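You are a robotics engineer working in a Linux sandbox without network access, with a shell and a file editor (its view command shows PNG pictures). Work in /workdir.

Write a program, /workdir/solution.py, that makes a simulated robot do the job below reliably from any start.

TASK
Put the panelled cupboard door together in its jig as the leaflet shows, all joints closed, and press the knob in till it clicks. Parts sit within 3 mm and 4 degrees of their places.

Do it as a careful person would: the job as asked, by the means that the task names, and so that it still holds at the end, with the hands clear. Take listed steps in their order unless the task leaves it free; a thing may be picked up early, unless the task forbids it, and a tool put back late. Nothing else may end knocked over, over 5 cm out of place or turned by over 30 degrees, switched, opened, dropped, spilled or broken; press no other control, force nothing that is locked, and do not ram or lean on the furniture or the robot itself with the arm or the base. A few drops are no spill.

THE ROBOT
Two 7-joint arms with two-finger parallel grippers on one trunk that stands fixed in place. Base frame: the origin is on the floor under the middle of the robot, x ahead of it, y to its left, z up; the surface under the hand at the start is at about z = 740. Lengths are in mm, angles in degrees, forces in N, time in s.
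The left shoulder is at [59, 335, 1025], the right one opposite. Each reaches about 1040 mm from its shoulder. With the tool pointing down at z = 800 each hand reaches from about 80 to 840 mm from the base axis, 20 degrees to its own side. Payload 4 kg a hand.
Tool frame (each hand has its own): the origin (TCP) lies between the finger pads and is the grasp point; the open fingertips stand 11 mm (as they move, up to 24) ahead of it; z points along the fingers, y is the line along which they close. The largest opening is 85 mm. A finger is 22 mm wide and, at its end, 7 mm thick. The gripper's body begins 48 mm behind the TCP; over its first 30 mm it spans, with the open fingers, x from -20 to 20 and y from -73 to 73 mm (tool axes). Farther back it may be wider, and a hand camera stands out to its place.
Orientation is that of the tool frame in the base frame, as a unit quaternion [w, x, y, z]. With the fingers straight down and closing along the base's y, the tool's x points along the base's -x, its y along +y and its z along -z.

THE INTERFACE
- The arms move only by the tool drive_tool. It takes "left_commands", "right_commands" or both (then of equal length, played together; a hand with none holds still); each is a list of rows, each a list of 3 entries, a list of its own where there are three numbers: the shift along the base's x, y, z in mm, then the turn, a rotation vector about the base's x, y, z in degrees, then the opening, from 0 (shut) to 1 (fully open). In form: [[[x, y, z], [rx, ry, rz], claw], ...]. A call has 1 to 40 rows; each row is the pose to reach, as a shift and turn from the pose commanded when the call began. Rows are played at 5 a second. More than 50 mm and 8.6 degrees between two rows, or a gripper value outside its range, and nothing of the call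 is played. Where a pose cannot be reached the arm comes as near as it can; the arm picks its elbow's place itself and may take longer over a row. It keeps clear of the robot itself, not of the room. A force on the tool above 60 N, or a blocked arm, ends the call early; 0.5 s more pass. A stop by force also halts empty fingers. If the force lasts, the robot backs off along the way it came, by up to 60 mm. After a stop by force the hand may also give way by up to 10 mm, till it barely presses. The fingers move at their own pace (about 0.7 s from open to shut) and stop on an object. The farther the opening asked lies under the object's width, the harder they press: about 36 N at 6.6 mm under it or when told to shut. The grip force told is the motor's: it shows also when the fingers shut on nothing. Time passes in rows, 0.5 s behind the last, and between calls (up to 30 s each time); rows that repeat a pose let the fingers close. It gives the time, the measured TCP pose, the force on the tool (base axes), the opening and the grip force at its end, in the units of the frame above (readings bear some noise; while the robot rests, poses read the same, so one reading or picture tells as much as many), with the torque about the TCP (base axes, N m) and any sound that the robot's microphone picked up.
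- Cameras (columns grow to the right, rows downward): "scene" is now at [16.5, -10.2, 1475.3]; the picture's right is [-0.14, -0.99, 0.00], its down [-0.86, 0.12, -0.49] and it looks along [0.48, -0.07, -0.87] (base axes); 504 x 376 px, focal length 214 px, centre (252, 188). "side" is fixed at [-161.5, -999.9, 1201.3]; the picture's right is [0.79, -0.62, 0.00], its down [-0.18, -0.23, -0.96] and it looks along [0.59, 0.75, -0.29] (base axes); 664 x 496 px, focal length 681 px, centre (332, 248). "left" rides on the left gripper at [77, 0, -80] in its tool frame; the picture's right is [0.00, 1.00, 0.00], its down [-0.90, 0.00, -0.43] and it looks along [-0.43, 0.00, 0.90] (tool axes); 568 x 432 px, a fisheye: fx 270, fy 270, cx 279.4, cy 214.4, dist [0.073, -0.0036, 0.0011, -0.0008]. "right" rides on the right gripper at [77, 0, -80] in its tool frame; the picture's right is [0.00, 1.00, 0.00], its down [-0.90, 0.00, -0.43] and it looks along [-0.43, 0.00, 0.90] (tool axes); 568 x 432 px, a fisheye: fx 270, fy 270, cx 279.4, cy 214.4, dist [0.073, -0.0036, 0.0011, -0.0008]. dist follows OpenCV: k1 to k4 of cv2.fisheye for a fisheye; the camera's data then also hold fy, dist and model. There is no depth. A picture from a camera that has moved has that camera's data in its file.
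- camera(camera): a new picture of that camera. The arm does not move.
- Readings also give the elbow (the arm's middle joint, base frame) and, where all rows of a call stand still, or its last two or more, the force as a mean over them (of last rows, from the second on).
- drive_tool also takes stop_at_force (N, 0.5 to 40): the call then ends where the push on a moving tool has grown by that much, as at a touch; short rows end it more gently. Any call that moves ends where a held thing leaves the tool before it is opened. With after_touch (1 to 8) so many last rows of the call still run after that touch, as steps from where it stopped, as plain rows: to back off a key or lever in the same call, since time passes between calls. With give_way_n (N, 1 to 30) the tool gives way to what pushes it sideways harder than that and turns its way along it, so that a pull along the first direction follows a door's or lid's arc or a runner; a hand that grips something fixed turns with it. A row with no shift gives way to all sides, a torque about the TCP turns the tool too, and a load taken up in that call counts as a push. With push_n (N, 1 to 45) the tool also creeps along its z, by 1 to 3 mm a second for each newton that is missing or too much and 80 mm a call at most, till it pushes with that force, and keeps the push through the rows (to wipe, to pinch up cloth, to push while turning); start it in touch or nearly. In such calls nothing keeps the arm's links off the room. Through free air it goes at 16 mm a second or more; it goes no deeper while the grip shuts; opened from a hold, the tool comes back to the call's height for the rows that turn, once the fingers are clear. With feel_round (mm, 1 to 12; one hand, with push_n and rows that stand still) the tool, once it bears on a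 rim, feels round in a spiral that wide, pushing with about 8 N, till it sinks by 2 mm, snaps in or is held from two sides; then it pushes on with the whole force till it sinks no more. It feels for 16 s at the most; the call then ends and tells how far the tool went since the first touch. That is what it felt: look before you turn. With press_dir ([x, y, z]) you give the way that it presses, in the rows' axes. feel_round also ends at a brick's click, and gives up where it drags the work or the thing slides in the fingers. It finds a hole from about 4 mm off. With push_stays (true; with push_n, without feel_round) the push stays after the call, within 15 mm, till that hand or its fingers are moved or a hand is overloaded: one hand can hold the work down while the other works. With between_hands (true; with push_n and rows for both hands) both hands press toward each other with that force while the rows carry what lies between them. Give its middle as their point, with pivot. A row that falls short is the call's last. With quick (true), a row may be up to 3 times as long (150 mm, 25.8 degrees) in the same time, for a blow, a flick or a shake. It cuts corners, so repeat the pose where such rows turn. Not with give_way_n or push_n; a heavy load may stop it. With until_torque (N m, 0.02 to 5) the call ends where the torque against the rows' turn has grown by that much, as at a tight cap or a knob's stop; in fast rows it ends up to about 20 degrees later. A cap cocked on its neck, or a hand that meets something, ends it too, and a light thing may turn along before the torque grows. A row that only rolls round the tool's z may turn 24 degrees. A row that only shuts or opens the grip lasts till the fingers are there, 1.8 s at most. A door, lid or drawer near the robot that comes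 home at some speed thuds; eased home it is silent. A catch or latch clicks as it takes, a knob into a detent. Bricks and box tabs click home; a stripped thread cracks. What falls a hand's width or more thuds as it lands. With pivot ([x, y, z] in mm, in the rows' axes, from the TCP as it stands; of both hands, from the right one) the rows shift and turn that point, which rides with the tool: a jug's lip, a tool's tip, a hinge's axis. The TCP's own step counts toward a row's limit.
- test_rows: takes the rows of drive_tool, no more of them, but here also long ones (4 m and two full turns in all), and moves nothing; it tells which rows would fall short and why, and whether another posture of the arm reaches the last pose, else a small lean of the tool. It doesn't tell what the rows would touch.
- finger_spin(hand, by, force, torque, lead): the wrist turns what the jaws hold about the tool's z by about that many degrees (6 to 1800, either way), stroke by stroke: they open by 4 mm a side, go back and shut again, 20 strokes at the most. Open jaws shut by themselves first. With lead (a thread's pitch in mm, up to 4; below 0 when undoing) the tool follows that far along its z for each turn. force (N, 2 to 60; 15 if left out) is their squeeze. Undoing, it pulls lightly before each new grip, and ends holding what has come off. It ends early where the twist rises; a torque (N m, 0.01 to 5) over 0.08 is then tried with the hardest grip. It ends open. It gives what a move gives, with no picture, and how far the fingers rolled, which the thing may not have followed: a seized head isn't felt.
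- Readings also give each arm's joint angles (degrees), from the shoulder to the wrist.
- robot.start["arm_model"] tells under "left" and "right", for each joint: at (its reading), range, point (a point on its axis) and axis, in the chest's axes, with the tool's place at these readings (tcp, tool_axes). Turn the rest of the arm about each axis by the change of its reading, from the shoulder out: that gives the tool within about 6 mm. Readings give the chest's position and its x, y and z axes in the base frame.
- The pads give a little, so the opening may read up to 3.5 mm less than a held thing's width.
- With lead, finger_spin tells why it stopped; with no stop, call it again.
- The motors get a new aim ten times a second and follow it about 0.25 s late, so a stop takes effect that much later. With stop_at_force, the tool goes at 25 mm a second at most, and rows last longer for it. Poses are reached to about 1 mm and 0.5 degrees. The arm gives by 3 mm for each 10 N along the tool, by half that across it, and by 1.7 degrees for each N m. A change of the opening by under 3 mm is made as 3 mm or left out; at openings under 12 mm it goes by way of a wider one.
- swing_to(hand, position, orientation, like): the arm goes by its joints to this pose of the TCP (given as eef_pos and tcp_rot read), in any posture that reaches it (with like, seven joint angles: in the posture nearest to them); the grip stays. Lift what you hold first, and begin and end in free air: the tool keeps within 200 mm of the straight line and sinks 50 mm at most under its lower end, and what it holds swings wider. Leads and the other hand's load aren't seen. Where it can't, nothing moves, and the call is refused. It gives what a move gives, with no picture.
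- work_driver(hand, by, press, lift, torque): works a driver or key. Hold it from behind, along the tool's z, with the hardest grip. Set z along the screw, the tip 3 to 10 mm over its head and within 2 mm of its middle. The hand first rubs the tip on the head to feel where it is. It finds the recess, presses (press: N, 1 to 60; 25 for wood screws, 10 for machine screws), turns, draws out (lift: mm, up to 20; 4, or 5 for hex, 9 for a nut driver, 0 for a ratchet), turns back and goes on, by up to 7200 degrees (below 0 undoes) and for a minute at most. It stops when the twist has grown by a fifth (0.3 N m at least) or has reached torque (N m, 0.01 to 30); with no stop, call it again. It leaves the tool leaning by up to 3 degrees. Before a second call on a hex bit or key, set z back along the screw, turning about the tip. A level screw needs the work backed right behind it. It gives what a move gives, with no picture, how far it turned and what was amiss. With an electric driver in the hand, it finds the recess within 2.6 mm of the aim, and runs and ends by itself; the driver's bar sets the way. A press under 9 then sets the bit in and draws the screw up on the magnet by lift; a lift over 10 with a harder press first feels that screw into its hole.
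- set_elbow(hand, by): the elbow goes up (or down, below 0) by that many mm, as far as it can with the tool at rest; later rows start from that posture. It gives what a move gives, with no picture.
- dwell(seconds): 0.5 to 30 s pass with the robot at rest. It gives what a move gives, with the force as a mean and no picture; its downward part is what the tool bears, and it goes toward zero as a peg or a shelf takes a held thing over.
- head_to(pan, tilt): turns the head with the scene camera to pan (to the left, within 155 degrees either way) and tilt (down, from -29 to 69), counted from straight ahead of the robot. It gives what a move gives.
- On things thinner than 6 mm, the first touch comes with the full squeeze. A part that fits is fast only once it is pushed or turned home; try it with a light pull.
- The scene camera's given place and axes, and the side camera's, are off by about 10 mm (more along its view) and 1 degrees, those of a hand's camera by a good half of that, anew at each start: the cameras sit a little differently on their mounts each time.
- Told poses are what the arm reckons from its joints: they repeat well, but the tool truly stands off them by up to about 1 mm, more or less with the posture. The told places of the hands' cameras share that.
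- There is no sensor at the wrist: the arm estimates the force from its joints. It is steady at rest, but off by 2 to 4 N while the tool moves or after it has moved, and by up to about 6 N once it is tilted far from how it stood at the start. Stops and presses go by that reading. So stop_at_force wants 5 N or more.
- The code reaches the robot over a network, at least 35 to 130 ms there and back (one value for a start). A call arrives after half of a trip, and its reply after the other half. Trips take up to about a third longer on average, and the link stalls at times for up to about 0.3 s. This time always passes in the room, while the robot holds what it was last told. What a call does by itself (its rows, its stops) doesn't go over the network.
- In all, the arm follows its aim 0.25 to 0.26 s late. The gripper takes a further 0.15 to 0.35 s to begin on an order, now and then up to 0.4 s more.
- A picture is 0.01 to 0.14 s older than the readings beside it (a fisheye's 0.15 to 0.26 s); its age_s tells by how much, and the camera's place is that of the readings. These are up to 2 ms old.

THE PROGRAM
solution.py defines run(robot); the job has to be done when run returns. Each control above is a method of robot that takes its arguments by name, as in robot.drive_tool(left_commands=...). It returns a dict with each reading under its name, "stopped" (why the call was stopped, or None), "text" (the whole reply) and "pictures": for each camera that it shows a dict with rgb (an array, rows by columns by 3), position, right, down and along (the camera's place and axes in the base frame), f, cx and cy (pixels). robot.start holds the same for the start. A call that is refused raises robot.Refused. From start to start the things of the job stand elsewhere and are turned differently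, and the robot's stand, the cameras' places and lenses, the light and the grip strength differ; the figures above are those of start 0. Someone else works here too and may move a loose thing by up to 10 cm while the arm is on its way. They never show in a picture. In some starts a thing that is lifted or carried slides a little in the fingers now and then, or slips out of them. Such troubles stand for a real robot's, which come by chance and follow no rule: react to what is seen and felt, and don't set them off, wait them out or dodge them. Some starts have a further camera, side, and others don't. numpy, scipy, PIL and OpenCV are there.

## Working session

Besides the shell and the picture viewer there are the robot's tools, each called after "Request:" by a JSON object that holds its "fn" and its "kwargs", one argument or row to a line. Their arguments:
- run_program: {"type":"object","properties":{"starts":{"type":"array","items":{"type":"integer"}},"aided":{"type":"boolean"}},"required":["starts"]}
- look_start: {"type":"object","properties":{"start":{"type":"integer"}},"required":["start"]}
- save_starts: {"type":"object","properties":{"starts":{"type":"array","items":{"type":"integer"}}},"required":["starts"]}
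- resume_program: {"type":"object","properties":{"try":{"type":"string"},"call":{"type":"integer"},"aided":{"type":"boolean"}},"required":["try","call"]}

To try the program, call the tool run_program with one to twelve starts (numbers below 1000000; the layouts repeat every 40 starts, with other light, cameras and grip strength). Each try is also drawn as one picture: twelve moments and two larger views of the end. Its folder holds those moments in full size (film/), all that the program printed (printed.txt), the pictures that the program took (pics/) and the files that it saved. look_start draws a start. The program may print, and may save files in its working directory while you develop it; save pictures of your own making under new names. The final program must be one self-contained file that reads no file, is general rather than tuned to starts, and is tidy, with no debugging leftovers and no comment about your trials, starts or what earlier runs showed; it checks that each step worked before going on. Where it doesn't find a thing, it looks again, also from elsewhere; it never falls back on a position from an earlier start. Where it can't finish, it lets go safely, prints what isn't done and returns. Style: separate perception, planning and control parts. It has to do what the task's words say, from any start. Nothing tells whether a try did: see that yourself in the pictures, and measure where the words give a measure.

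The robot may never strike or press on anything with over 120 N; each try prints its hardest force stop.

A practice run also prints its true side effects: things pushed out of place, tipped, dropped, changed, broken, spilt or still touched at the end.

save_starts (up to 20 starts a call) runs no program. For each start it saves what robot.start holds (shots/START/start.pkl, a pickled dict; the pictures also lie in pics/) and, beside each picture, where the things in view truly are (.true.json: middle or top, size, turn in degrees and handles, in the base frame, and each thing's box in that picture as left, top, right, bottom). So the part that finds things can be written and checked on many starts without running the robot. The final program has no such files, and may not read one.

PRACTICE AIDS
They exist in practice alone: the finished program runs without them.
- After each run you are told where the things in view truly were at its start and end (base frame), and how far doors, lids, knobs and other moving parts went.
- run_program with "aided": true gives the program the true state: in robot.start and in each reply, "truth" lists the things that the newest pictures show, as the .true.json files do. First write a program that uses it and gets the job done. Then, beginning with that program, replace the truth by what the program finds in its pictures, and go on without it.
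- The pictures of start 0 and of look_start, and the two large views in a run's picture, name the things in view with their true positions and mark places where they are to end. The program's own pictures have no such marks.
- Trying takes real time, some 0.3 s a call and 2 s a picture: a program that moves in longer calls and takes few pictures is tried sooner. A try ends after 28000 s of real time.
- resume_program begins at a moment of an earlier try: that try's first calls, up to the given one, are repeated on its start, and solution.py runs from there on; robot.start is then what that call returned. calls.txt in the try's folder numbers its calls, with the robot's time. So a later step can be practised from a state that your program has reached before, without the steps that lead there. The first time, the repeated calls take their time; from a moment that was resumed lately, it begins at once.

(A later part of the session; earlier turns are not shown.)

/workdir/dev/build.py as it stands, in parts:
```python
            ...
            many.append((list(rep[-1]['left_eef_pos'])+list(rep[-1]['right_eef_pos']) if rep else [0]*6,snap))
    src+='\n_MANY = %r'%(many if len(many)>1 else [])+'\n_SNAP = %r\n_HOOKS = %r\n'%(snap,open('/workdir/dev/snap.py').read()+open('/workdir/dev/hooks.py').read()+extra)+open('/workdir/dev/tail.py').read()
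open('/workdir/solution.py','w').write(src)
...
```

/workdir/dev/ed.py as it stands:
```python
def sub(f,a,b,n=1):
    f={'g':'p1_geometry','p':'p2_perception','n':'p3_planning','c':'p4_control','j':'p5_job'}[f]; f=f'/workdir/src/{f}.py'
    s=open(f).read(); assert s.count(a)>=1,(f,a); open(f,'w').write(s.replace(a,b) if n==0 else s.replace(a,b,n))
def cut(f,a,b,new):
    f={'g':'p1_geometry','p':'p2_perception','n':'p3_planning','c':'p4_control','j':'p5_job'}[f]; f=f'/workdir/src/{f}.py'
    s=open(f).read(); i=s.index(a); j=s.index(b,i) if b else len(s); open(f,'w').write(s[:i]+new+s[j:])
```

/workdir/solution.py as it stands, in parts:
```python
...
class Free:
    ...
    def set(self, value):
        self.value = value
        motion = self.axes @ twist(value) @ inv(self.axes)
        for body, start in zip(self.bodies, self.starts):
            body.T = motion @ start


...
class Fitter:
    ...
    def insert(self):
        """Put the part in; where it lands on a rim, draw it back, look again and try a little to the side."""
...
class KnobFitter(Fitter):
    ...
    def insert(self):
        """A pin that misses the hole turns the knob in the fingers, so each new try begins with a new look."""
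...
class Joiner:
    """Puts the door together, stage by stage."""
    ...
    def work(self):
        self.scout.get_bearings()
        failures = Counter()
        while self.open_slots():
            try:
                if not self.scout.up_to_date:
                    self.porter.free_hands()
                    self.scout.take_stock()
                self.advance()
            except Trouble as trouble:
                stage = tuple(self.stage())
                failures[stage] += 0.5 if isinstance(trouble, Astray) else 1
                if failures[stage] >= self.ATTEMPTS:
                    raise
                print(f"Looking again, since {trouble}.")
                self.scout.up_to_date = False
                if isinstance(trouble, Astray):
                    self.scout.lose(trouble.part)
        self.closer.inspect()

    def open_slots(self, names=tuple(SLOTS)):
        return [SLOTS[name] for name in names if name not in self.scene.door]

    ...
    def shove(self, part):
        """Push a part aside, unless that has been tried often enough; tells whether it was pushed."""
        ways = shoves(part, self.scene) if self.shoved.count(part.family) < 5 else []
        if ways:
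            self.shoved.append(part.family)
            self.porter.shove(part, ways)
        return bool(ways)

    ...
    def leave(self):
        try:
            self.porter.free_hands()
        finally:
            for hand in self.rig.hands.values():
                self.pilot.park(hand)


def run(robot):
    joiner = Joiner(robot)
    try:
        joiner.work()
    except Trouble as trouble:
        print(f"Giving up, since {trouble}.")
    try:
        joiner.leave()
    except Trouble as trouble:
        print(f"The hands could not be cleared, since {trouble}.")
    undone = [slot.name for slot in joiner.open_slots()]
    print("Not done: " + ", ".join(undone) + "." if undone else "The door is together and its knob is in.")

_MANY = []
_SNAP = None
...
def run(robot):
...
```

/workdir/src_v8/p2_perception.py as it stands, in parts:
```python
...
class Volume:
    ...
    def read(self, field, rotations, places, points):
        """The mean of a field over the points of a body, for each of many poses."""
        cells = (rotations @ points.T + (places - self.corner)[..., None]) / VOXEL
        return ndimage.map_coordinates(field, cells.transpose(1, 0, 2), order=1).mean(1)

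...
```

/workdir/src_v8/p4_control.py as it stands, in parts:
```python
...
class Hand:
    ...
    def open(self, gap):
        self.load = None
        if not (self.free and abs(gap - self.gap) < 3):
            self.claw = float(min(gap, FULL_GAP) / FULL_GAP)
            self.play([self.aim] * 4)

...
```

```bash
cd /workdir; cat > /tmp/slips.py <<'EOF'
import glob,re,pickle,os
import numpy as np
for f in sorted(glob.glob('/workdir/runs/0*/log.txt')):
    L=open(f).read().split('\n')
    take=None
    for i,l in enumerate(L):
        if ' TAKE ' in l: take=l
        if 'slipped' in l and 'TROUBLE' in l and not any('DROP' in x for x in L[max(0,i-6):i]):
            n=int(re.match(r'\[ *(\d+)',l).group(1))
            m=int(re.match(r'\[ *(\d+)',take).group(1)) if take else -1
            print(f.split('/')[-2],n,n-m,l.split('TROUBLE')[1][:50].split('(')[0],'|',take.split('TAKE')[1][:45] if take else '')
EOF
python /tmp/slips.py; ls runs | wc -l; du -sh runs; df -h /workdir | tail -1
```

```text
012_start0 167 20  the middle rail slipped out of the right hand  |  middle rail [ 465.44 -152.05  750.  ] -1 cos
012_start0 250 18  the end rail slipped out of the left hand  |  end rail [448.87 -24.8  750.  ] 1 cost 0.2 t
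020_start42 329 13  the end rail slipped out of the left hand  |  end rail [503.07 -19.17 750.  ] 1 cost 0.0 t
020_start42 570 15  the drilled stile slipped out of the left hand  |  drilled stile [597.89 145.98 750.  ] 1 cost 
020_start42 615 11  the drilled stile slipped out of the left hand  |  drilled stile [601.06 149.23 750.  ] 1 cost 
020_start42 729 10  the knob slipped out of the right hand  |  knob [479.42 -94.19 754.01] -1 cost 0.0 tool
020_start43 352 19  the panel slipped out of the right hand  |  panel [ 563.29 -315.01  808.5 ] -1 cost 0.0 
020_start49 299 12  the panel slipped out of the right hand  |  panel [ 613.82 -315.33  808.49] -1 cost 0.0 
021_start48 305 22  the end rail slipped out of the left hand  |  end rail [815.11  88.43 750.  ] 1 cost 1.7 t
021_start48 389 19  the end rail slipped out of the right hand  |  end rail [795.86  77.4  750.  ] -1 cost 0.0 
021_start48 955 10  the panel slipped out of the right hand  |  panel [ 733.21 -215.52  808.5 ] -1 cost 0.5 
021_start50 305 13  the panel slipped out of the right hand  |  panel [ 614.1 -364.7  808.5] -1 cost 0.0 too
021_start51 109 11  the plain stile slipped out of the left hand  |  plain stile [567.14 330.74 750.  ] 1 cost 0.
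021_start51 319 20  the end rail slipped out of the right hand  |  end rail [ 430.59 -299.62  750.  ] -1 cost 0
021_start51 455 13  the panel slipped out of the right hand  |  panel [ 632.9 -264.5  808.5] -1 cost 0.0 too
021_start51 496 10  the panel slipped out of the right hand  |  panel [ 633.09 -261.78  808.49] -1 cost 0.0 
021_start54 503 16  the drilled stile slipped out of the left hand  |  drilled stile [680.99 253.91 750.  ] 1 cost 
021_start59 401 15  the drilled stile slipped out of the left hand  |  drilled stile [626.47 271.56 750.  ] 1 cost 
022_start62 674 25  the middle rail slipped out of the right hand  |  middle rail [ 530.9  -263.84  750.  ] -1 cos
022_start62 823 15  the panel slipped out of the right hand  |  panel [ 663.44 -214.87  808.49] -1 cost 0.1 
022_start64 274 21  the end rail slipped out of the left hand  |  end rail [ 428.41 -166.45  750.  ] 1 cost 0.
022_start67 217 25  the knob slipped out of the right hand  |  knob [734.89 -95.26 754.38] -1 cost 0.6 tool
022_start67 738 14  the panel slipped out of the right hand  |  panel [ 616.35 -329.78  762.7 ] -1 cost 4.0 
022_start67 891 14  the panel slipped out of the right hand  |  panel [ 485.01 -321.89  746.56] -1 cost 4.0 
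022_start67 1226 11  the knob slipped out of the left hand  |  knob [471.66 -92.77 754.01] 1 cost 0.0 toolz
022_start71 129 14  the plain stile slipped out of the left hand  |  plain stile [478.57 278.66 750.  ] 1 cost 0.
022_start71 645 13  the panel slipped out of the right hand  |  panel [ 562.86 -299.56  808.52] -1 cost 0.0 
022_start71 870 16  the knob slipped out of the right hand  |  knob [429.98 -45.32 753.91] -1 cost 0.0 tool
022_start72 110 12  the plain stile slipped out of the left hand  |  plain stile [606.39 302.6  750.  ] 1 cost 0.
028_start108 252 15  the middle rail slipped out of the right hand  |  middle rail [ 714.69 -108.41  750.  ] -1 cos
028_start74 172 18  the middle rail slipped out of the left hand  |  middle rail [420.16 -20.44 750.  ] 1 cost 0.
028_start78 213 23  the middle rail slipped out of the right hand  |  middle rail [ 504.25 -243.18  750.  ] -1 cos
028_start85 114 17  the plain stile slipped out of the left hand  |  plain stile [634.28 305.84 750.  ] 1 cost 0.
028_start85 255 15  the end rail slipped out of the right hand  |  end rail [ 460.95 -233.42  750.  ] -1 cost 0
029_start121 883 19  the knob slipped out of the left hand  |  knob [412.94  50.45 754.38] 1 cost 0.2 toolz
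029_start126 185 19  the end rail slipped out of the right hand  |  end rail [ 828.82 -105.82  750.  ] -1 cost 4
029_start126 237 16  the middle rail slipped out of the right hand  |  middle rail [497.9  -70.57 750.  ] -1 cost 0
029_start126 899 12  the knob slipped out of the right hand  |  knob [ 452.42 -251.58  752.5 ] -1 cost 0.1 t
029_start129 180 13  the end rail slipped out of the right hand  |  end rail [ 471.97 -114.74  750.  ] -1 cost 0
029_start129 784 18  the drilled stile slipped out of the left hand  |  drilled stile [595.29 197.57 750.  ] 1 cost 
029_start129 890 14  the drilled stile slipped out of the left hand  |  drilled stile [593.4  210.65 750.  ] 1 cost 
029_start146 325 20  the end rail slipped out of the right hand  |  end rail [ 609.01 -310.98  750.  ] -1 cost 0
035_start163 583 15  the panel slipped out of the left hand  |  panel [695.64  33.06 748.57] 1 cost 4.2 tool
035_start163 736 25  the panel slipped out of the right hand  |  panel [ 563.04 -315.03  808.53] -1 cost 0.0 
035_start163 944 19  the panel slipped out of the right hand  |  panel [ 645.91 -209.32  771.57] -1 cost 4.3 
035_start163 1159 14  the drilled stile slipped out of the left hand  |  drilled stile [498.49 214.68 750.  ] 1 cost 
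035_start165 211 16  the end rail slipped out of the right hand  |  end rail [ 460.64 -233.31  750.  ] -1 cost 0
035_start178 117 15  the plain stile slipped out of the left hand  |  plain stile [499.22 323.16 750.  ] 1 cost 0.
035_start178 300 22  the middle rail slipped out of the right hand  |  middle rail [ 427.43 -224.64  750.  ] -1 cos
035_start178 391 14  the middle rail slipped out of the left hand  |  middle rail [410.92 -87.12 750.  ] 1 cost 0.
035_start183 107 12  the plain stile slipped out of the left hand  |  plain stile [526.22 296.32 750.  ] 1 cost 0.
035_start183 481 18  the panel slipped out of the right hand  |  panel [ 693.74 -129.06  749.59] -1 cost 4.0 
035_start183 933 17  the knob slipped out of the right hand  |  knob [427.89 -44.12 753.91] -1 cost 0.0 tool
104
14G	runs
/dev/vda        252G   15G   67G  19% /
```

```bash
cd /workdir; cat > /tmp/e2.py <<'EOF'
import sys; sys.path.insert(0,'/workdir/dev')
from ed import *
sub('j','''            except Trouble as trouble:
                stage = tuple(self.stage())''','''            except (Trouble, ValueError) as trouble:  # a fit that degenerates raises the latter
                stage = tuple(self.stage())''')
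cut('j','def run(robot):',None,'''def run(robot):
    joiner, checked = Joiner(robot), False
    try:
        joiner.work()
        checked = True
    except Exception as trouble:  # whatever went wrong, the hands are still to be cleared
        print(f"Giving up, since {trouble}.")
    try:
        joiner.leave()
    except Trouble as trouble:
        print(f"The hands could not be cleared, since {trouble}.")
    undone = [slot.name for slot in joiner.open_slots()] or ["the last look at the joints"] * (not checked)
    print("Not done: " + ", ".join(undone) + "." if undone else "The door is together and its knob is in.")
''')
sub('j','self.shoved.count(part.family) < 5','self.shoved.count(part.family) < 7')
EOF
python /tmp/e2.py; python dev/build.py final; python - <<'EOF'
import ast,re
s=open('/workdir/solution.py').read(); t=ast.parse(s)
names=set()
for n in ast.walk(t):
    if isinstance(n,(ast.FunctionDef,ast.ClassDef)): names.add(n.name)
for n in t.body:
    if isinstance(n,ast.Assign):
        for x in ast.walk(n.targets[0]):
            if isinstance(x,ast.Name): names.add(x.id)
    if isinstance(n,(ast.Import,ast.ImportFrom)):
        for a in n.names: names.add(a.asname or a.name)
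for n in sorted(names):
    if len(re.findall(r'\b'+re.escape(n)+r'\b',s))<2 and not n.startswith('__'): print('unused',n)
attrs=set(re.findall(r'self\.(\w+)',s))
for a in sorted(attrs):
    if len(re.findall(r'\b'+a+r'\b',s))<2: print('attr',a)
print(max(map(len,s.split('\n'))), sum(len(l)>130 for l in s.split('\n')))
EOF
python -m pyflakes solution.py 2>&1 | head; sed -n 1,224p src/p1_geometry.py
```

```text
2987 lines
unused run
136 6
python3.13: No module named pyflakes
"""Assemble the panelled cupboard door in its jig and press the knob in.

Sections: geometry and models, perception, planning, control, the job.
Lengths are in mm, angles in degrees, forces in N.  Poses are 4 x 4 matrices.
"""
import itertools
from collections import Counter
from contextlib import suppress
from functools import lru_cache

import cv2
import numpy as np
from scipy import ndimage
from scipy.spatial import ConvexHull
from scipy.spatial.transform import Rotation

# =============================================================================
# Geometry and models
# =============================================================================

X, Y, Z = np.eye(3)


class Trouble(Exception):
    """A step did not work out."""


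def unit(v):
    v = np.asarray(v, float)
    return v / (np.linalg.norm(v, axis=-1, keepdims=True) + 1e-12)


def pose(rotation, position=(0, 0, 0)):
    T = np.eye(4)
    T[:3, :3], T[:3, 3] = rotation, position
    return T


def frame(x, z, position=(0, 0, 0)):
    """The pose with this z axis whose x axis comes nearest to the given one."""
    z = unit(z)
    y = unit(np.cross(z, x))
    return pose(np.column_stack([np.cross(y, z), y, z]), position)


def shift(vector):
    return pose(np.eye(3), vector)


def twist(six):
    return pose(Rotation.from_rotvec(np.array(six[3:], float), degrees=True).as_matrix(), six[:3])


def turn(axis, angle):
    return twist(np.r_[0, 0, 0, unit(axis) * angle])


def inv(T):
    return pose(T[:3, :3].T, -T[:3, :3].T @ T[:3, 3])


def apply(T, points):
    return np.asarray(points, float) @ T[:3, :3].T + T[:3, 3]


def about(point, T):
    """The rotation T carried out about a point."""
    return shift(point) @ T @ shift(-np.asarray(point))


def step_between(A, B):
    """Shift and rotation vector (base axes) that take pose A to pose B."""
    return B[:3, 3] - A[:3, 3], Rotation.from_matrix(B[:3, :3] @ A[:3, :3].T).as_rotvec(degrees=True)


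def distance(A, B):
    """How far two poses are apart, as (mm, degrees)."""
    return tuple(float(np.linalg.norm(v)) for v in step_between(A, B))


def between(A, B, shares):
    """Poses along the straight way from A to B."""
    move, spin = step_between(A, B)
    shares = np.asarray(shares, float)[:, None]
    poses = np.tile(np.eye(4), (len(shares), 1, 1))
    poses[:, :3, :3] = Rotation.from_rotvec(shares * spin, degrees=True).as_matrix() @ A[:3, :3]
    poses[:, :3, 3] = A[:3, 3] + shares * move
    return poses


def along_path(path, step, angle):
    """The poses of a path, at most so far apart, without its first."""
    pieces = []
    for A, B in zip(path, path[1:]):
        length, swing = distance(A, B)
        count = max(1, int(np.ceil(max(length / step, swing / angle))))
        pieces.append(between(A, B, np.arange(1, count + 1) / count))
    return np.concatenate(pieces)


class Solid:
    """A convex piece of a thing."""

    def __init__(self, vertices, material="wood"):
        self.vertices, self.material = np.asarray(vertices, float), material
        self.hull = ConvexHull(self.vertices)
        self.planes = np.unique(self.hull.equations.round(6), axis=0)

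    def edges(self):
        """Each edge as its two ends and the normals of its two faces."""
        normals = self.hull.equations[:, :3]
        for i, (corners, neighbours) in enumerate(zip(self.hull.simplices, self.hull.neighbors)):
            for k, j in enumerate(neighbours):
                if j > i and normals[i] @ normals[j] < 0.9999:
                    yield (*self.vertices[np.delete(corners, k)], normals[i], normals[j])

    def holds(self, points):
        return (points @ self.planes[:, :3].T + self.planes[:, 3]).max(1) < 0

    def hides(self, points, eye, margin=0.0):
        """Which of the points lie behind this solid as seen from the eye."""
        here = points @ self.planes[:, :3].T + self.planes[:, 3] - margin
        there = self.planes[:, :3] @ eye + self.planes[:, 3] - margin
        share = here / (here - there + 1e-9)
        enters = np.where(here > 0, np.where(there > 0, 2, share), 0).max(1)
        leaves = np.where((there > 0) & (here <= 0), share, 1).min(1)
        return enters < leaves


def block(xs, ys, zs, chamfer=0.0, material="wood"):
    corners = np.array(list(itertools.product(xs, ys, zs)), float)
    inward = np.sign(corners.mean(0) - corners) * chamfer
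    return Solid(np.concatenate([corners + inward * (1 - axis) for axis in (X, Y, Z)]), material)


def turned(profile):
    """A solid of revolution about x, from (x, radius) pairs."""
    angles = np.radians(np.arange(0, 360, 15))
    return Solid([(x, r * np.cos(a), r * np.sin(a)) for x, r in profile for a in angles])


def span(half, middle=0.0):
    return middle - half, middle + half


class Shape:
    """Solids for seeing a thing, and boxes (low corner, high corner) for keeping clear of it."""

    def __init__(self, solids, boxes=None, spacing=4.0, rings=(), has_edges=True):
        self.solids = solids
        if boxes is None:
            boxes = [(s.vertices.min(0), s.vertices.max(0)) for s in solids]
        self.boxes = np.array(boxes, float)
        self.radius = max(np.linalg.norm(s.vertices, axis=1).max() for s in solids)
        if has_edges:
            self.skin = np.concatenate([box_skin(low, high, 9.0) for low, high in self.boxes])
            rows = [self.sample(solid, spacing) for solid in solids] + list(rings)
            self.points, self.tangents, self.left, self.right = np.concatenate(rows).transpose(1, 0, 2)
            bend = (self.left * self.right).sum(1)
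            self.creases = (bend < 0.3) | (bend > 0.99999)
            core = np.random.default_rng(0).uniform(self.skin.min(0), self.skin.max(0), (3000, 3))
            self.core = core[np.any([solid.holds(core) for solid in solids], 0)][:120]

    def sample(self, solid, spacing):
        """Points on the outer edges of a solid, with their tangents and face normals."""
        rows = []
        for a, b, left, right in solid.edges():
            length = np.linalg.norm(b - a)
            count = max(1, round(length / spacing)) if length > 1.5 else 0
            rows += [(a + (b - a) * (k + 0.5) / count, unit(b - a), left, right) for k in range(count)]
        rows = np.array(rows)
        point, left, right = rows[:, 0], rows[:, 2], rows[:, 3]
        keep = np.ones(len(rows), bool)
        for other in self.solids:
            if other is not solid and other.material == solid.material:
                for probe in (unit(left - right), unit(right - left), left, right):
                    keep &= ~other.holds(point + 0.3 * probe - 0.02 * (left + right))
        return rows[keep]


def box_skin(low, high, spacing):
    """Points that cover the surface of a box."""
    axes = [np.linspace(a, b, int(np.ceil((b - a) / spacing)) + 1) for a, b in zip(low, high)]
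    points = np.stack(np.meshgrid(*axes), -1).reshape(-1, 3)
    return points[(np.isclose(points, low) | np.isclose(points, high)).any(1)]


def ring(centre, radius, up):
    """Edge samples round the mouth of a hole that is bored along z."""
    angles = np.radians(np.arange(0, 360, 18))
    return np.array([(np.add(centre, radius * np.array([np.cos(a), np.sin(a), 0])),
                      (-np.sin(a), np.cos(a), 0), up, up) for a in angles], float)


class Body:
    """A thing of some shape at some pose, and the tool poses at which taking it has failed."""

    def __init__(self, kind, T, shape=None):
        self.kind, self.T = kind, T
        self.shape, self.setbacks = shape or SHAPES[kind], []

    @property
    def position(self):
        return self.T[:3, 3]

    @property
    def family(self):
        return self.kind.split()[-1]

    def at(self, T):
        return Body(self.kind, T, self.shape)


# Stiles and rails have x along their length, y across it toward the groove, z through their
# thickness.  A panel has x across, y upward.  The knob has x from its head toward its pin.
WIDTH, THICKNESS = 36.0, 20.0
STILE_LENGTH, RAIL_LENGTH, RAIL_PITCH = 300.0, 110.0, 132.0
GROOVE_WIDTH, GROOVE_DEPTH = 7.6, 6.0
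TENON_LENGTH, TENON_WIDTH, TENON_THICKNESS = 18.0, 23.7, 6.4
PANEL_WIDTH, PANEL_HEIGHT, PANEL_EDGE = 106.0, 121.0, 6.0
FIELD_WIDTH, FIELD_HEIGHT, FIELD_THICKNESS = 72.0, 89.0, 14.0
HOLE_PLACE, HOLE_RADIUS = np.array([66.0, -3.0, THICKNESS / 2]), 3.7
HEAD_RADIUS, HEAD_BACK, COLLAR, PIN_TIP = 14.4, -10.5, 19.7, 31.5
PLATE, JIG_TOP = 11.4, 37.2
```

```bash
cd /workdir; python - <<'EOF'
import sys; sys.path.insert(0,'/workdir/dev')
from ed import *
sub('j','''    except Trouble as trouble:
        print(f"The hands could''','''    except Exception as trouble:
        print(f"The hands could''')
EOF
python dev/build.py; (python dev/mock.py "[0,5]" & python dev/mock.py "[28,11]"; wait); rm -rf src_v9; cp -r src src_v9; python dev/build.py final; cp solution.py final_v9.py
```

```text
3067 lines
0 clock 596 swings 96 cpu 25 lays ['knob'] hand 2 noway 4 nopost 0 costs ['2.5', '0.0', '0.5', '0.9', '0.0', '0.1', '2.2', '0.0'] [] 
28 clock 628 swings 101 cpu 26 lays ['knob'] hand 2 noway 4 nopost 0 costs ['2.0', '0.3', '1.2', '1.6', '0.0', '0.0', '2.2', '0.0'] [] 
5 clock 585 swings 93 cpu 21 lays ['knob'] hand 2 noway 4 nopost 0 costs ['2.0', '0.0', '0.5', '0.7', '0.0', '0.1', '2.5', '0.0'] [] 
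11 clock 612 swings 99 cpu 31 lays ['knob'] hand 2 noway 4 nopost 0 costs ['2.5', '0.6', '0.8', '1.2', '0.0', '0.0', '2.5', '0.0'] [] 
2987 lines
```

Request:
{"fn": "run_program", "kwargs": {
  "starts": [200,205,211,214,217,220,223,226,229,232,235,238]
}}

```text
start 200: the program ran to its end; ended at 935 s after 555 calls; force stops 0; side effects: none; picture: runs/036_start200/film.png
truly, at the start (base frame, mm): plain oak stile middle [618.0, 327.0, 750.0], turned -4.0 degrees; drilled oak stile middle [503.0, 204.0, 750.0], turned -16.0 degrees; oak end rail middle [449.0, -24.0, 750.0], turned -102.0 degrees; oak end rail middle [471.0, -351.0, 750.0], turned 112.0 degrees; oak double grooved rail middle [466.0, -152.0, 750.0], turned -149.0 degrees; raised ash panel middle [613.0, -315.0, 808.0], turned -90.0 degrees; raised ash panel middle [683.0, -315.0, 808.0], turned -90.0 degrees; turned walnut knob middle [373.0, -135.0, 751.0], turned -102.0 degrees; yellow duster middle [573.0, -497.0, 765.0], its own corners [[450.0, -554.0, 761.0], [402.0, -488.0, 761.0], [698.0, -437.0, 774.0], [745.0, -509.0, 761.0]], 37% lying open; polished walnut board middle [573.0, -497.0, 750.0], turned -90.0 degrees
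truly, at the end (base frame, mm): plain oak stile middle [618.0, -40.0, 770.0], turned -90.0 degrees; drilled oak stile middle [619.0, -39.0, 916.0], turned 90.0 degrees; oak end rail middle [619.0, -172.0, 843.0], turned 90.0 degrees; oak end rail middle [618.0, 92.0, 843.0], turned -90.0 degrees; oak double grooved rail middle [619.0, -40.0, 843.0], turned -90.0 degrees; raised ash panel middle [618.0, 27.0, 842.0], turned 90.0 degrees; raised ash panel middle [618.0, -105.0, 842.0], turned -90.0 degrees; turned walnut knob middle [599.0, 27.0, 919.0], turned -90.0 degrees; yellow duster middle [573.0, -497.0, 765.0], its own corners [[450.0, -554.0, 761.0], [402.0, -488.0, 761.0], [698.0, -437.0, 774.0], [745.0, -509.0, 761.0]], 37% lying open; polished walnut board middle [573.0, -497.0, 750.0], turned -90.0 degrees
The door is together and its knob is in.

start 205: the program ran to its end; ended at 966 s after 588 calls; force stops 0; side effects: none; picture: runs/036_start205/film.png
truly, at the start (base frame, mm): plain oak stile middle [634.0, 306.0, 750.0], turned -174.0 degrees; drilled oak stile middle [602.0, 221.0, 750.0], turned -177.0 degrees; oak end rail middle [461.0, -234.0, 750.0], turned 70.0 degrees; oak end rail middle [489.0, -329.0, 750.0], turned -102.0 degrees; oak double grooved rail middle [454.0, -112.0, 750.0], turned -132.0 degrees; raised ash panel middle [613.0, -315.0, 808.0], turned -90.0 degrees; raised ash panel middle [683.0, -315.0, 808.0], turned -90.0 degrees; turned walnut knob middle [437.0, 118.0, 751.0], turned -56.0 degrees; yellow duster middle [573.0, -497.0, 765.0], its own corners [[450.0, -554.0, 761.0], [402.0, -489.0, 761.0], [698.0, -437.0, 774.0], [745.0, -509.0, 761.0]], 37% lying open; polished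 walnut board middle [573.0, -497.0, 750.0], turned -90.0 degrees
truly, at the end (base frame, mm): plain oak stile middle [618.0, -39.0, 770.0], turned 90.0 degrees; drilled oak stile middle [618.0, -39.0, 916.0], turned 90.0 degrees; oak end rail middle [618.0, -171.0, 843.0], turned 90.0 degrees; oak end rail middle [618.0, 93.0, 843.0], turned -89.0 degrees; oak double grooved rail middle [618.0, -39.0, 843.0], turned -89.0 degrees; raised ash panel middle [618.0, 27.0, 842.0], turned 90.0 degrees; raised ash panel middle [618.0, -106.0, 842.0], turned -90.0 degrees; turned walnut knob middle [598.0, 27.0, 919.0], turned -90.0 degrees; yellow duster middle [573.0, -497.0, 765.0], its own corners [[450.0, -554.0, 761.0], [402.0, -489.0, 761.0], [698.0, -437.0, 774.0], [745.0, -509.0, 761.0]], 37% lying open; polished walnut board middle [573.0, -497.0, 750.0], turned -90.0 degrees
Looking again, since the plain stile is not where it should be.
The door is together and its knob is in.

start 211: the program ran to its end; ended at 964 s after 583 calls; force stops 0; side effects: none; picture: runs/036_start211/film.png
truly, at the start (base frame, mm): plain oak stile middle [567.0, 331.0, 750.0], turned -8.0 degrees; drilled oak stile middle [565.0, 223.0, 750.0], turned 177.0 degrees; oak end rail middle [431.0, -99.0, 750.0], turned 173.0 degrees; oak end rail middle [430.0, -299.0, 750.0], turned -100.0 degrees; oak double grooved rail middle [448.0, -227.0, 750.0], turned -93.0 degrees; raised ash panel middle [563.0, -265.0, 808.0], turned -90.0 degrees; raised ash panel middle [633.0, -265.0, 808.0], turned -90.0 degrees; turned walnut knob middle [636.0, 4.0, 751.0], turned -93.0 degrees; yellow duster middle [523.0, -447.0, 765.0], its own corners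 [[400.0, -504.0, 761.0], [352.0, -438.0, 761.0], [648.0, -387.0, 774.0], [695.0, -459.0, 761.0]], 37% lying open; polished walnut board middle [523.0, -447.0, 750.0], turned -90.0 degrees; leaflet middle [887.0, 40.0, 953.0], turned -90.0 degrees
truly, at the end (base frame, mm): plain oak stile middle [568.0, 10.0, 770.0], turned -90.0 degrees; drilled oak stile middle [568.0, 10.0, 916.0], turned 90.0 degrees; oak end rail middle [568.0, -122.0, 843.0], turned 90.0 degrees; oak end rail middle [568.0, 142.0, 843.0], turned -90.0 degrees; oak double grooved rail middle [568.0, 10.0, 843.0], turned -90.0 degrees; raised ash panel middle [568.0, 75.0, 842.0], turned 90.0 degrees; raised ash panel middle [568.0, -55.0, 842.0], turned -91.0 degrees; turned walnut knob middle [549.0, 76.0, 919.0], turned -90.0 degrees; yellow duster middle [523.0, -447.0, 765.0], its own corners [[400.0, -504.0, 761.0], [352.0, -438.0, 761.0], [648.0, -387.0, 774.0], [695.0, -459.0, 761.0]], 37% lying open; polished walnut board middle [523.0, -447.0, 750.0], turned -90.0 degrees
Looking again, since the end rail is not where it should be.
The door is together and its knob is in.

start 214: the program ran to its end; ended at 4520 s after 2505 calls; force stops 2, the hardest at 71 N; side effects: none; picture: runs/036_start214/film.png
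truly, at the start (base frame, mm): plain oak stile middle [641.0, 339.0, 750.0], turned -5.0 degrees; drilled oak stile middle [680.0, 253.0, 750.0], turned -5.0 degrees; oak end rail middle [528.0, -63.0, 750.0], turned -70.0 degrees; oak end rail middle [843.0, -285.0, 750.0], turned -175.0 degrees; oak double grooved rail middle [516.0, -196.0, 750.0], turned -73.0 degrees; raised ash panel middle [663.0, -265.0, 808.0], turned -90.0 degrees; raised ash panel middle [733.0, -265.0, 808.0], turned -90.0 degrees; turned walnut knob middle [735.0, -27.0, 751.0], turned 168.0 degrees; yellow duster middle [623.0, -447.0, 765.0], its own corners [[500.0, -504.0, 761.0], [452.0, -439.0, 761.0], [748.0, -387.0, 774.0], [795.0, -459.0, 761.0]], 37% lying open; polished walnut board middle [623.0, -447.0, 750.0], turned -90.0 degrees
truly, at the end (base frame, mm): plain oak stile middle [668.0, 10.0, 770.0], turned 90.0 degrees; drilled oak stile middle [680.0, 252.0, 750.0], turned -5.0 degrees; oak end rail middle [667.0, -122.0, 843.0], turned 90.0 degrees; oak end rail middle [667.0, 142.0, 843.0], turned -90.0 degrees; oak double grooved rail middle [667.0, 10.0, 843.0], turned -90.0 degrees; raised ash panel middle [663.0, -238.0, 808.0], turned -90.0 degrees; raised ash panel middle [667.0, -56.0, 842.0], turned -90.0 degrees; turned walnut knob middle [475.0, 190.0, 751.0], turned 29.0 degrees; yellow duster middle [623.0, -447.0, 765.0], its own corners [[500.0, -504.0, 761.0], [452.0, -439.0, 761.0], [748.0, -387.0, 774.0], [795.0, -459.0, 761.0]], 37% lying open; polished walnut board middle [623.0, -447.0, 750.0], turned -90.0 degrees
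Looking again, since the plain stile slipped out of the left hand.
Looking again, since the knob slipped out of the right hand.
Looking again, since the right hand did not get through (stopped (right hand): the force on the tool passed its limit at 71 N (the readings are from after the stop); the commanded pose is now the measured one).
Looking again, since the right hand did not get through (stopped (right hand): the force on the tool passed its limit at 66 N (the readings are from after the stop); the commanded pose is now the measured one).
Looking again, since no panel can be taken.
Looking again, since no panel can be found.
Looking again, since no panel can be found.
Looking again, since no panel can be found.
Looking again, since no panel can be found.
Looking again, since no panel can be found.
Giving up, since no panel can be found.
Not done: left panel, top stile, knob.

start 217: the program ran to its end; ended at 1216 s after 720 calls; force stops 0; side effects: none; picture: runs/036_start217/film.png
truly, at the start (base frame, mm): plain oak stile middle [559.0, 247.0, 750.0], turned -175.0 degrees; drilled oak stile middle [612.0, 132.0, 750.0], turned -5.0 degrees; oak end rail middle [380.0, -9.0, 750.0], turned -173.0 degrees; oak end rail middle [501.0, -249.0, 750.0], turned 6.0 degrees; oak double grooved rail middle [412.0, -268.0, 750.0], turned -18.0 degrees; raised ash panel middle [613.0, -365.0, 808.0], turned -90.0 degrees; raised ash panel middle [683.0, -365.0, 808.0], turned -90.0 degrees; turned walnut knob middle [764.0, -63.0, 751.0], turned 16.0 degrees; yellow duster middle [573.0, -547.0, 765.0], its own corners [[450.0, -604.0, 761.0], [402.0, -538.0, 761.0], [698.0, -487.0, 774.0], [745.0, -559.0, 761.0]], 37% lying open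; polished walnut board middle [573.0, -547.0, 750.0], turned -90.0 degrees
truly, at the end (base frame, mm): plain oak stile middle [618.0, -90.0, 770.0], turned 90.0 degrees; drilled oak stile middle [619.0, -89.0, 916.0], turned 90.0 degrees; oak end rail middle [618.0, 42.0, 843.0], turned -90.0 degrees; oak end rail middle [619.0, -222.0, 843.0], turned 90.0 degrees; oak double grooved rail middle [618.0, -90.0, 843.0], turned -90.0 degrees; raised ash panel middle [618.0, -24.0, 842.0], turned -90.0 degrees; raised ash panel middle [618.0, -156.0, 842.0], turned -90.0 degrees; turned walnut knob middle [599.0, -23.0, 919.0], turned 90.0 degrees; yellow duster middle [573.0, -547.0, 765.0], its own corners [[450.0, -604.0, 761.0], [402.0, -538.0, 761.0], [698.0, -487.0, 774.0], [745.0, -559.0, 761.0]], 37% lying open; polished walnut board middle [573.0, -547.0, 750.0], turned -90.0 degrees
Looking again, since the plain stile is not where it should be.
The door is together and its knob is in.

start 220: the program ran to its end; ended at 1442 s after 947 calls; force stops 0; side effects: none; picture: runs/036_start220/film.png
truly, at the start (base frame, mm): plain oak stile middle [559.0, 293.0, 750.0], turned 13.0 degrees; drilled oak stile middle [528.0, 180.0, 750.0], turned -1.0 degrees; oak end rail middle [476.0, -198.0, 750.0], turned -91.0 degrees; oak end rail middle [440.0, -97.0, 750.0], turned 46.0 degrees; oak double grooved rail middle [482.0, -319.0, 750.0], turned 130.0 degrees; raised ash panel middle [613.0, -315.0, 808.0], turned -90.0 degrees; raised ash panel middle [683.0, -315.0, 808.0], turned -90.0 degrees; turned walnut knob middle [401.0, 21.0, 751.0], turned 122.0 degrees; yellow duster middle [573.0, -497.0, 765.0], its own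 corners [[450.0, -554.0, 761.0], [402.0, -488.0, 761.0], [698.0, -437.0, 774.0], [745.0, -509.0, 761.0]], 37% lying open; polished walnut board middle [573.0, -497.0, 750.0], turned -90.0 degrees
truly, at the end (base frame, mm): plain oak stile middle [618.0, -39.0, 770.0], turned 90.0 degrees; drilled oak stile middle [619.0, -39.0, 916.0], turned 90.0 degrees; oak end rail middle [618.0, 93.0, 843.0], turned -89.0 degrees; oak end rail middle [619.0, -171.0, 843.0], turned 90.0 degrees; oak double grooved rail middle [618.0, -39.0, 843.0], turned 90.0 degrees; raised ash panel middle [618.0, 27.0, 842.0], turned 90.0 degrees; raised ash panel middle [618.0, -105.0, 842.0], turned -89.0 degrees; turned walnut knob middle [599.0, 27.0, 919.0], turned -90.0 degrees; yellow duster middle [573.0, -497.0, 765.0], its own corners [[450.0, -554.0, 761.0], [402.0, -488.0, 761.0], [698.0, -437.0, 774.0], [745.0, -509.0, 761.0]], 37% lying open; polished walnut board middle [573.0, -497.0, 750.0], turned -90.0 degrees
The door is together and its knob is in.

start 223: the program ran to its end; ended at 1275 s after 767 calls; force stops 0; side effects: none; picture: runs/036_start223/film.png
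truly, at the start (base frame, mm): plain oak stile middle [526.0, 298.0, 750.0], turned -4.0 degrees; drilled oak stile middle [568.0, 182.0, 750.0], turned 4.0 degrees; oak end rail middle [432.0, -6.0, 750.0], turned 137.0 degrees; oak end rail middle [429.0, -370.0, 750.0], turned -93.0 degrees; oak double grooved rail middle [396.0, -190.0, 750.0], turned -117.0 degrees; raised ash panel middle [563.0, -315.0, 808.0], turned -90.0 degrees; raised ash panel middle [633.0, -315.0, 808.0], turned -90.0 degrees; turned walnut knob middle [330.0, -86.0, 751.0], turned 134.0 degrees; yellow duster middle [523.0, -497.0, 765.0], its own corners [[400.0, -554.0, 761.0], [352.0, -488.0, 761.0], [648.0, -437.0, 774.0], [695.0, -509.0, 761.0]], 37% lying open; polished walnut board middle [523.0, -497.0, 750.0], turned -90.0 degrees; leaflet middle [887.0, -10.0, 953.0], turned -90.0 degrees
truly, at the end (base frame, mm): plain oak stile middle [568.0, -40.0, 770.0], turned 90.0 degrees; drilled oak stile middle [569.0, -40.0, 916.0], turned 90.0 degrees; oak end rail middle [568.0, 92.0, 843.0], turned -90.0 degrees; oak end rail middle [568.0, -172.0, 843.0], turned 90.0 degrees; oak double grooved rail middle [568.0, -40.0, 843.0], turned -90.0 degrees; raised ash panel middle [568.0, 26.0, 842.0], turned -90.0 degrees; raised ash panel middle [568.0, -105.0, 842.0], turned -90.0 degrees; turned walnut knob middle [549.0, 26.0, 919.0], turned -90.0 degrees; yellow duster middle [523.0, -497.0, 765.0], its own corners [[400.0, -554.0, 761.0], [352.0, -488.0, 761.0], [648.0, -437.0, 774.0], [695.0, -509.0, 761.0]], 37% lying open; polished walnut board middle [523.0, -497.0, 750.0], turned -90.0 degrees
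Looking again, since no knob can be found.
The door is together and its knob is in.

start 226: the program ran to its end; ended at 927 s after 563 calls; force stops 0; side effects: none; picture: runs/036_start226/film.png
truly, at the start (base frame, mm): plain oak stile middle [665.0, 241.0, 750.0], turned 9.0 degrees; drilled oak stile middle [654.0, 152.0, 750.0], turned 1.0 degrees; oak end rail middle [572.0, -122.0, 750.0], turned -89.0 degrees; oak end rail middle [587.0, -361.0, 750.0], turned -66.0 degrees; oak double grooved rail middle [547.0, -260.0, 750.0], turned 108.0 degrees; raised ash panel middle [713.0, -365.0, 808.0], turned -90.0 degrees; raised ash panel middle [783.0, -365.0, 808.0], turned -90.0 degrees; turned walnut knob middle [485.0, -32.0, 751.0], turned 92.0 degrees
truly, at the end (base frame, mm): plain oak stile middle [718.0, -90.0, 770.0], turned -90.0 degrees; drilled oak stile middle [718.0, -90.0, 916.0], turned 90.0 degrees; oak end rail middle [718.0, 42.0, 843.0], turned -90.0 degrees; oak end rail middle [719.0, -222.0, 843.0], turned 90.0 degrees; oak double grooved rail middle [718.0, -90.0, 843.0], turned -90.0 degrees; raised ash panel middle [718.0, -24.0, 842.0], turned -90.0 degrees; raised ash panel middle [718.0, -155.0, 842.0], turned 90.0 degrees; turned walnut knob middle [699.0, -24.0, 919.0], turned 90.0 degrees; yellow duster middle [673.0, -547.0, 765.0], its own corners [[550.0, -604.0, 761.0], [502.0, -538.0, 761.0], [798.0, -487.0, 774.0], [845.0, -559.0, 761.0]], 37% lying open; polished walnut board middle [673.0, -547.0, 750.0], turned -90.0 degrees
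The door is together and its knob is in.

start 229: the program ran to its end; ended at 2985 s after 1740 calls; force stops 0; side effects: none; picture: runs/036_start229/film.png
truly, at the start (base frame, mm): plain oak stile middle [605.0, 324.0, 750.0], turned -175.0 degrees; drilled oak stile middle [554.0, 221.0, 750.0], turned 7.0 degrees; oak end rail middle [447.0, -115.0, 750.0], turned -138.0 degrees; oak end rail middle [450.0, -299.0, 750.0], turned 110.0 degrees; oak double grooved rail middle [480.0, -216.0, 750.0], turned -91.0 degrees; raised ash panel middle [613.0, -265.0, 808.0], turned -90.0 degrees; raised ash panel middle [683.0, -265.0, 808.0], turned -90.0 degrees; turned walnut knob middle [692.0, 84.0, 751.0], turned 54.0 degrees; yellow duster middle [573.0, -447.0, 765.0], its own corners [[450.0, -504.0, 761.0], [402.0, -438.0, 761.0], [698.0, -387.0, 774.0], [745.0, -459.0, 761.0]], 37% lying open; polished walnut board middle [573.0, -447.0, 750.0], turned -90.0 degrees
truly, at the end (base frame, mm): plain oak stile middle [618.0, 10.0, 770.0], turned -90.0 degrees; drilled oak stile middle [618.0, 9.0, 916.0], turned 90.0 degrees; oak end rail middle [618.0, 142.0, 843.0], turned -90.0 degrees; oak end rail middle [618.0, -123.0, 843.0], turned 89.0 degrees; oak double grooved rail middle [618.0, 10.0, 843.0], turned 90.0 degrees; raised ash panel middle [618.0, 75.0, 842.0], turned -91.0 degrees; raised ash panel middle [618.0, -55.0, 842.0], turned -91.0 degrees; turned walnut knob middle [599.0, 76.0, 919.0], turned 90.0 degrees; yellow duster middle [573.0, -447.0, 765.0], its own corners [[450.0, -504.0, 761.0], [402.0, -438.0, 761.0], [698.0, -387.0, 774.0], [745.0, -459.0, 761.0]], 37% lying open; polished walnut board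 middle [573.0, -447.0, 750.0], turned -90.0 degrees
Looking again, since the panel cannot be made out in the hand.
Looking again, since the left hand did not get through (it fell short).
Looking again, since the rail is not where it should be.
Looking again, since no end rail can be found.
The door is together and its knob is in.

start 232: the program ran to its end; ended at 1339 s after 804 calls; force stops 0; side effects: none; picture: runs/036_start232/film.png
truly, at the start (base frame, mm): plain oak stile middle [606.0, 304.0, 750.0], turned 2.0 degrees; drilled oak stile middle [754.0, -93.0, 750.0], turned 93.0 degrees; oak end rail middle [468.0, -150.0, 750.0], turned -85.0 degrees; oak end rail middle [428.0, 47.0, 750.0], turned 100.0 degrees; oak double grooved rail middle [474.0, -270.0, 750.0], turned -10.0 degrees; raised ash panel middle [613.0, -265.0, 808.0], turned -90.0 degrees; raised ash panel middle [683.0, -265.0, 808.0], turned -90.0 degrees; turned walnut knob middle [459.0, 207.0, 751.0], turned -121.0 degrees; yellow duster middle [573.0, -447.0, 765.0], its own corners [[450.0, -504.0, 761.0], [402.0, -438.0, 761.0], [698.0, -387.0, 774.0], [745.0, -459.0, 761.0]], 37% lying open; polished walnut board middle [573.0, -447.0, 750.0], turned -90.0 degrees; leaflet middle [937.0, 40.0, 953.0], turned -90.0 degrees
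truly, at the end (base frame, mm): plain oak stile middle [618.0, 10.0, 770.0], turned -90.0 degrees; drilled oak stile middle [618.0, 9.0, 916.0], turned 90.0 degrees; oak end rail middle [618.0, 141.0, 843.0], turned -90.0 degrees; oak end rail middle [618.0, -122.0, 843.0], turned 89.0 degrees; oak double grooved rail middle [618.0, 9.0, 843.0], turned -90.0 degrees; raised ash panel middle [618.0, 75.0, 842.0], turned -91.0 degrees; raised ash panel middle [618.0, -57.0, 842.0], turned -91.0 degrees; turned walnut knob middle [599.0, 75.0, 919.0], turned -90.0 degrees; yellow duster middle [573.0, -447.0, 765.0], its own corners [[450.0, -504.0, 761.0], [402.0, -438.0, 761.0], [698.0, -387.0, 774.0], [745.0, -459.0, 761.0]], 37% lying open; polished walnut board middle [573.0, -447.0, 750.0], turned -90.0 degrees
Looking again, since the end rail slipped out of the left hand.
Looking again, since the left panel does not go in.
Looking again, since the drilled stile slipped out of the right hand.
Looking again, since the drilled stile slipped out of the right hand.
The door is together and its knob is in.

start 235: the program ran to its end; ended at 912 s after 545 calls; force stops 0; side effects: none; picture: runs/036_start235/film.png
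truly, at the start (base frame, mm): plain oak stile middle [669.0, 187.0, 750.0], turned 1.0 degrees; drilled oak stile middle [605.0, 117.0, 750.0], turned 1.0 degrees; oak end rail middle [509.0, -103.0, 750.0], turned -89.0 degrees; oak end rail middle [462.0, -330.0, 750.0], turned 176.0 degrees; oak double grooved rail middle [482.0, -184.0, 750.0], turned 67.0 degrees; raised ash panel middle [663.0, -415.0, 808.0], turned -90.0 degrees; raised ash panel middle [733.0, -415.0, 808.0], turned -90.0 degrees; turned walnut knob middle [540.0, 65.0, 751.0], turned 117.0 degrees
truly, at the end (base frame, mm): plain oak stile middle [668.0, -139.0, 770.0], turned -90.0 degrees; drilled oak stile middle [668.0, -139.0, 916.0], turned 90.0 degrees; oak end rail middle [668.0, -7.0, 843.0], turned -89.0 degrees; oak end rail middle [669.0, -271.0, 843.0], turned 90.0 degrees; oak double grooved rail middle [668.0, -139.0, 843.0], turned -90.0 degrees; raised ash panel middle [668.0, -205.0, 842.0], turned -90.0 degrees; raised ash panel middle [668.0, -74.0, 842.0], turned 90.0 degrees; turned walnut knob middle [649.0, -73.0, 919.0], turned 90.0 degrees; yellow duster middle [623.0, -597.0, 765.0], its own corners [[500.0, -654.0, 761.0], [452.0, -588.0, 761.0], [748.0, -537.0, 774.0], [795.0, -609.0, 761.0]], 37% lying open; polished walnut board middle [623.0, -597.0, 750.0], turned -90.0 degrees
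The door is together and its knob is in.

start 238: the program ran to its end; ended at 1043 s after 628 calls; force stops 0; side effects: none; picture: runs/036_start238/film.png
truly, at the start (base frame, mm): plain oak stile middle [641.0, 285.0, 750.0], turned -177.0 degrees; drilled oak stile middle [607.0, 213.0, 750.0], turned 5.0 degrees; oak end rail middle [466.0, -107.0, 750.0], turned -17.0 degrees; oak end rail middle [477.0, -363.0, 750.0], turned -103.0 degrees; oak double grooved rail middle [504.0, -243.0, 750.0], turned -100.0 degrees; raised ash panel middle [613.0, -315.0, 808.0], turned -90.0 degrees; raised ash panel middle [683.0, -315.0, 808.0], turned -90.0 degrees; turned walnut knob middle [432.0, 19.0, 751.0], turned 37.0 degrees; yellow duster middle [573.0, -497.0, 765.0], its own corners [[450.0, -554.0, 761.0], [402.0, -488.0, 761.0], [698.0, -437.0, 774.0], [745.0, -509.0, 761.0]], 37% lying open; polished walnut board middle [573.0, -497.0, 750.0], turned -90.0 degrees; leaflet middle [937.0, -10.0, 953.0], turned -90.0 degrees
truly, at the end (base frame, mm): plain oak stile middle [618.0, -40.0, 770.0], turned 90.0 degrees; drilled oak stile middle [618.0, -40.0, 916.0], turned 90.0 degrees; oak end rail middle [618.0, -172.0, 843.0], turned 90.0 degrees; oak end rail middle [618.0, 92.0, 843.0], turned -90.0 degrees; oak double grooved rail middle [618.0, -40.0, 843.0], turned -90.0 degrees; raised ash panel middle [618.0, 26.0, 842.0], turned 90.0 degrees; raised ash panel middle [618.0, -105.0, 842.0], turned -90.0 degrees; turned walnut knob middle [599.0, 26.0, 919.0], turned -90.0 degrees; yellow duster middle [573.0, -497.0, 765.0], its own corners [[450.0, -554.0, 761.0], [402.0, -488.0, 761.0], [698.0, -437.0, 774.0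], [745.0, -509.0, 761.0]], 37% lying open; polished walnut board middle [573.0, -497.0, 750.0], turned -90.0 degrees
Looking again, since the fingers did not get hold of the middle rail.
Looking again, since the drilled stile slipped out of the left hand.
The door is together and its knob is in.
```

```bash
cd /workdir; ls runs/036_start214 | head; ls runs/036_start214/pics | wc -l; head -c 1500 runs/036_start214/calls.txt; echo; grep -n -i "limit\|force" runs/036_start214/calls.txt | grep -v stop_at | head
```

```text
calls.txt
film
film.png
pics
printed.txt
solution.py
840
1 3.1 s swing_to
2 6.1 s swing_to
3 7.2 s dwell
4 7.3 s camera
5 10.4 s swing_to
6 11.4 s dwell
7 11.5 s camera
8 13.8 s swing_to
9 14.9 s dwell
10 15.0 s camera
11 17.5 s swing_to
12 18.6 s dwell
13 18.7 s camera
14 22.6 s swing_to
15 24.3 s swing_to
16 25.4 s dwell
17 25.5 s camera
18 28.5 s swing_to
19 29.6 s dwell
20 29.7 s camera
21 31.8 s swing_to
22 32.9 s dwell
23 33.0 s camera
24 35.5 s swing_to
25 36.6 s dwell
26 36.7 s camera
27 40.0 s swing_to
28 41.1 s dwell
29 41.2 s camera
30 45.8 s swing_to
31 48.4 s swing_to
32 48.5 s test_rows
33 49.5 s drive_tool
34 50.5 s dwell
35 50.6 s camera
36 50.8 s test_rows
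37 51.8 s drive_tool
38 55.9 s swing_to
39 57.0 s dwell
40 57.0 s camera
41 61.0 s swing_to
42 62.1 s dwell
43 62.2 s camera
44 65.0 s swing_to
45 67.9 s swing_to
46 71.4 s swing_to
47 76.0 s swing_to
48 77.0 s dwell
49 77.1 s camera
50 78.9 s swing_to
51 81.0 s swing_to
52 82.1 s dwell
53 82.2 s camera
54 86.4 s swing_to
55 87.7 s swing_to
56 87.8 s test_rows
57 88.8 s drive_tool
58 89.8 s dwell
59 89.9 s camera
60 90.0 s test_rows
61 91.0 s drive_tool
62 93.2 s swing_to
63 95.4 s swing_to
64 96.5 s dwell
65 96.6 s camera
66 100.7 s swing_to
67 101.8 s dwell
68 101.9 s camera
69 122.0 s swing_to
70 122.1 s test_rows
71 122.8 s drive_tool
72 123.9 s dwell
73 124.0 s camera
74 124.2 s test_rows
75 125.0 s drive_tool
76 128.7 s swing_to
77 132.1 s swing_to
78 136.0 s swing_to
79 140.0 s swing_to
80 141.1 s dwell
81 141.2 s camera
82 143.6 s swing_to
83 144.7 s dwel
```

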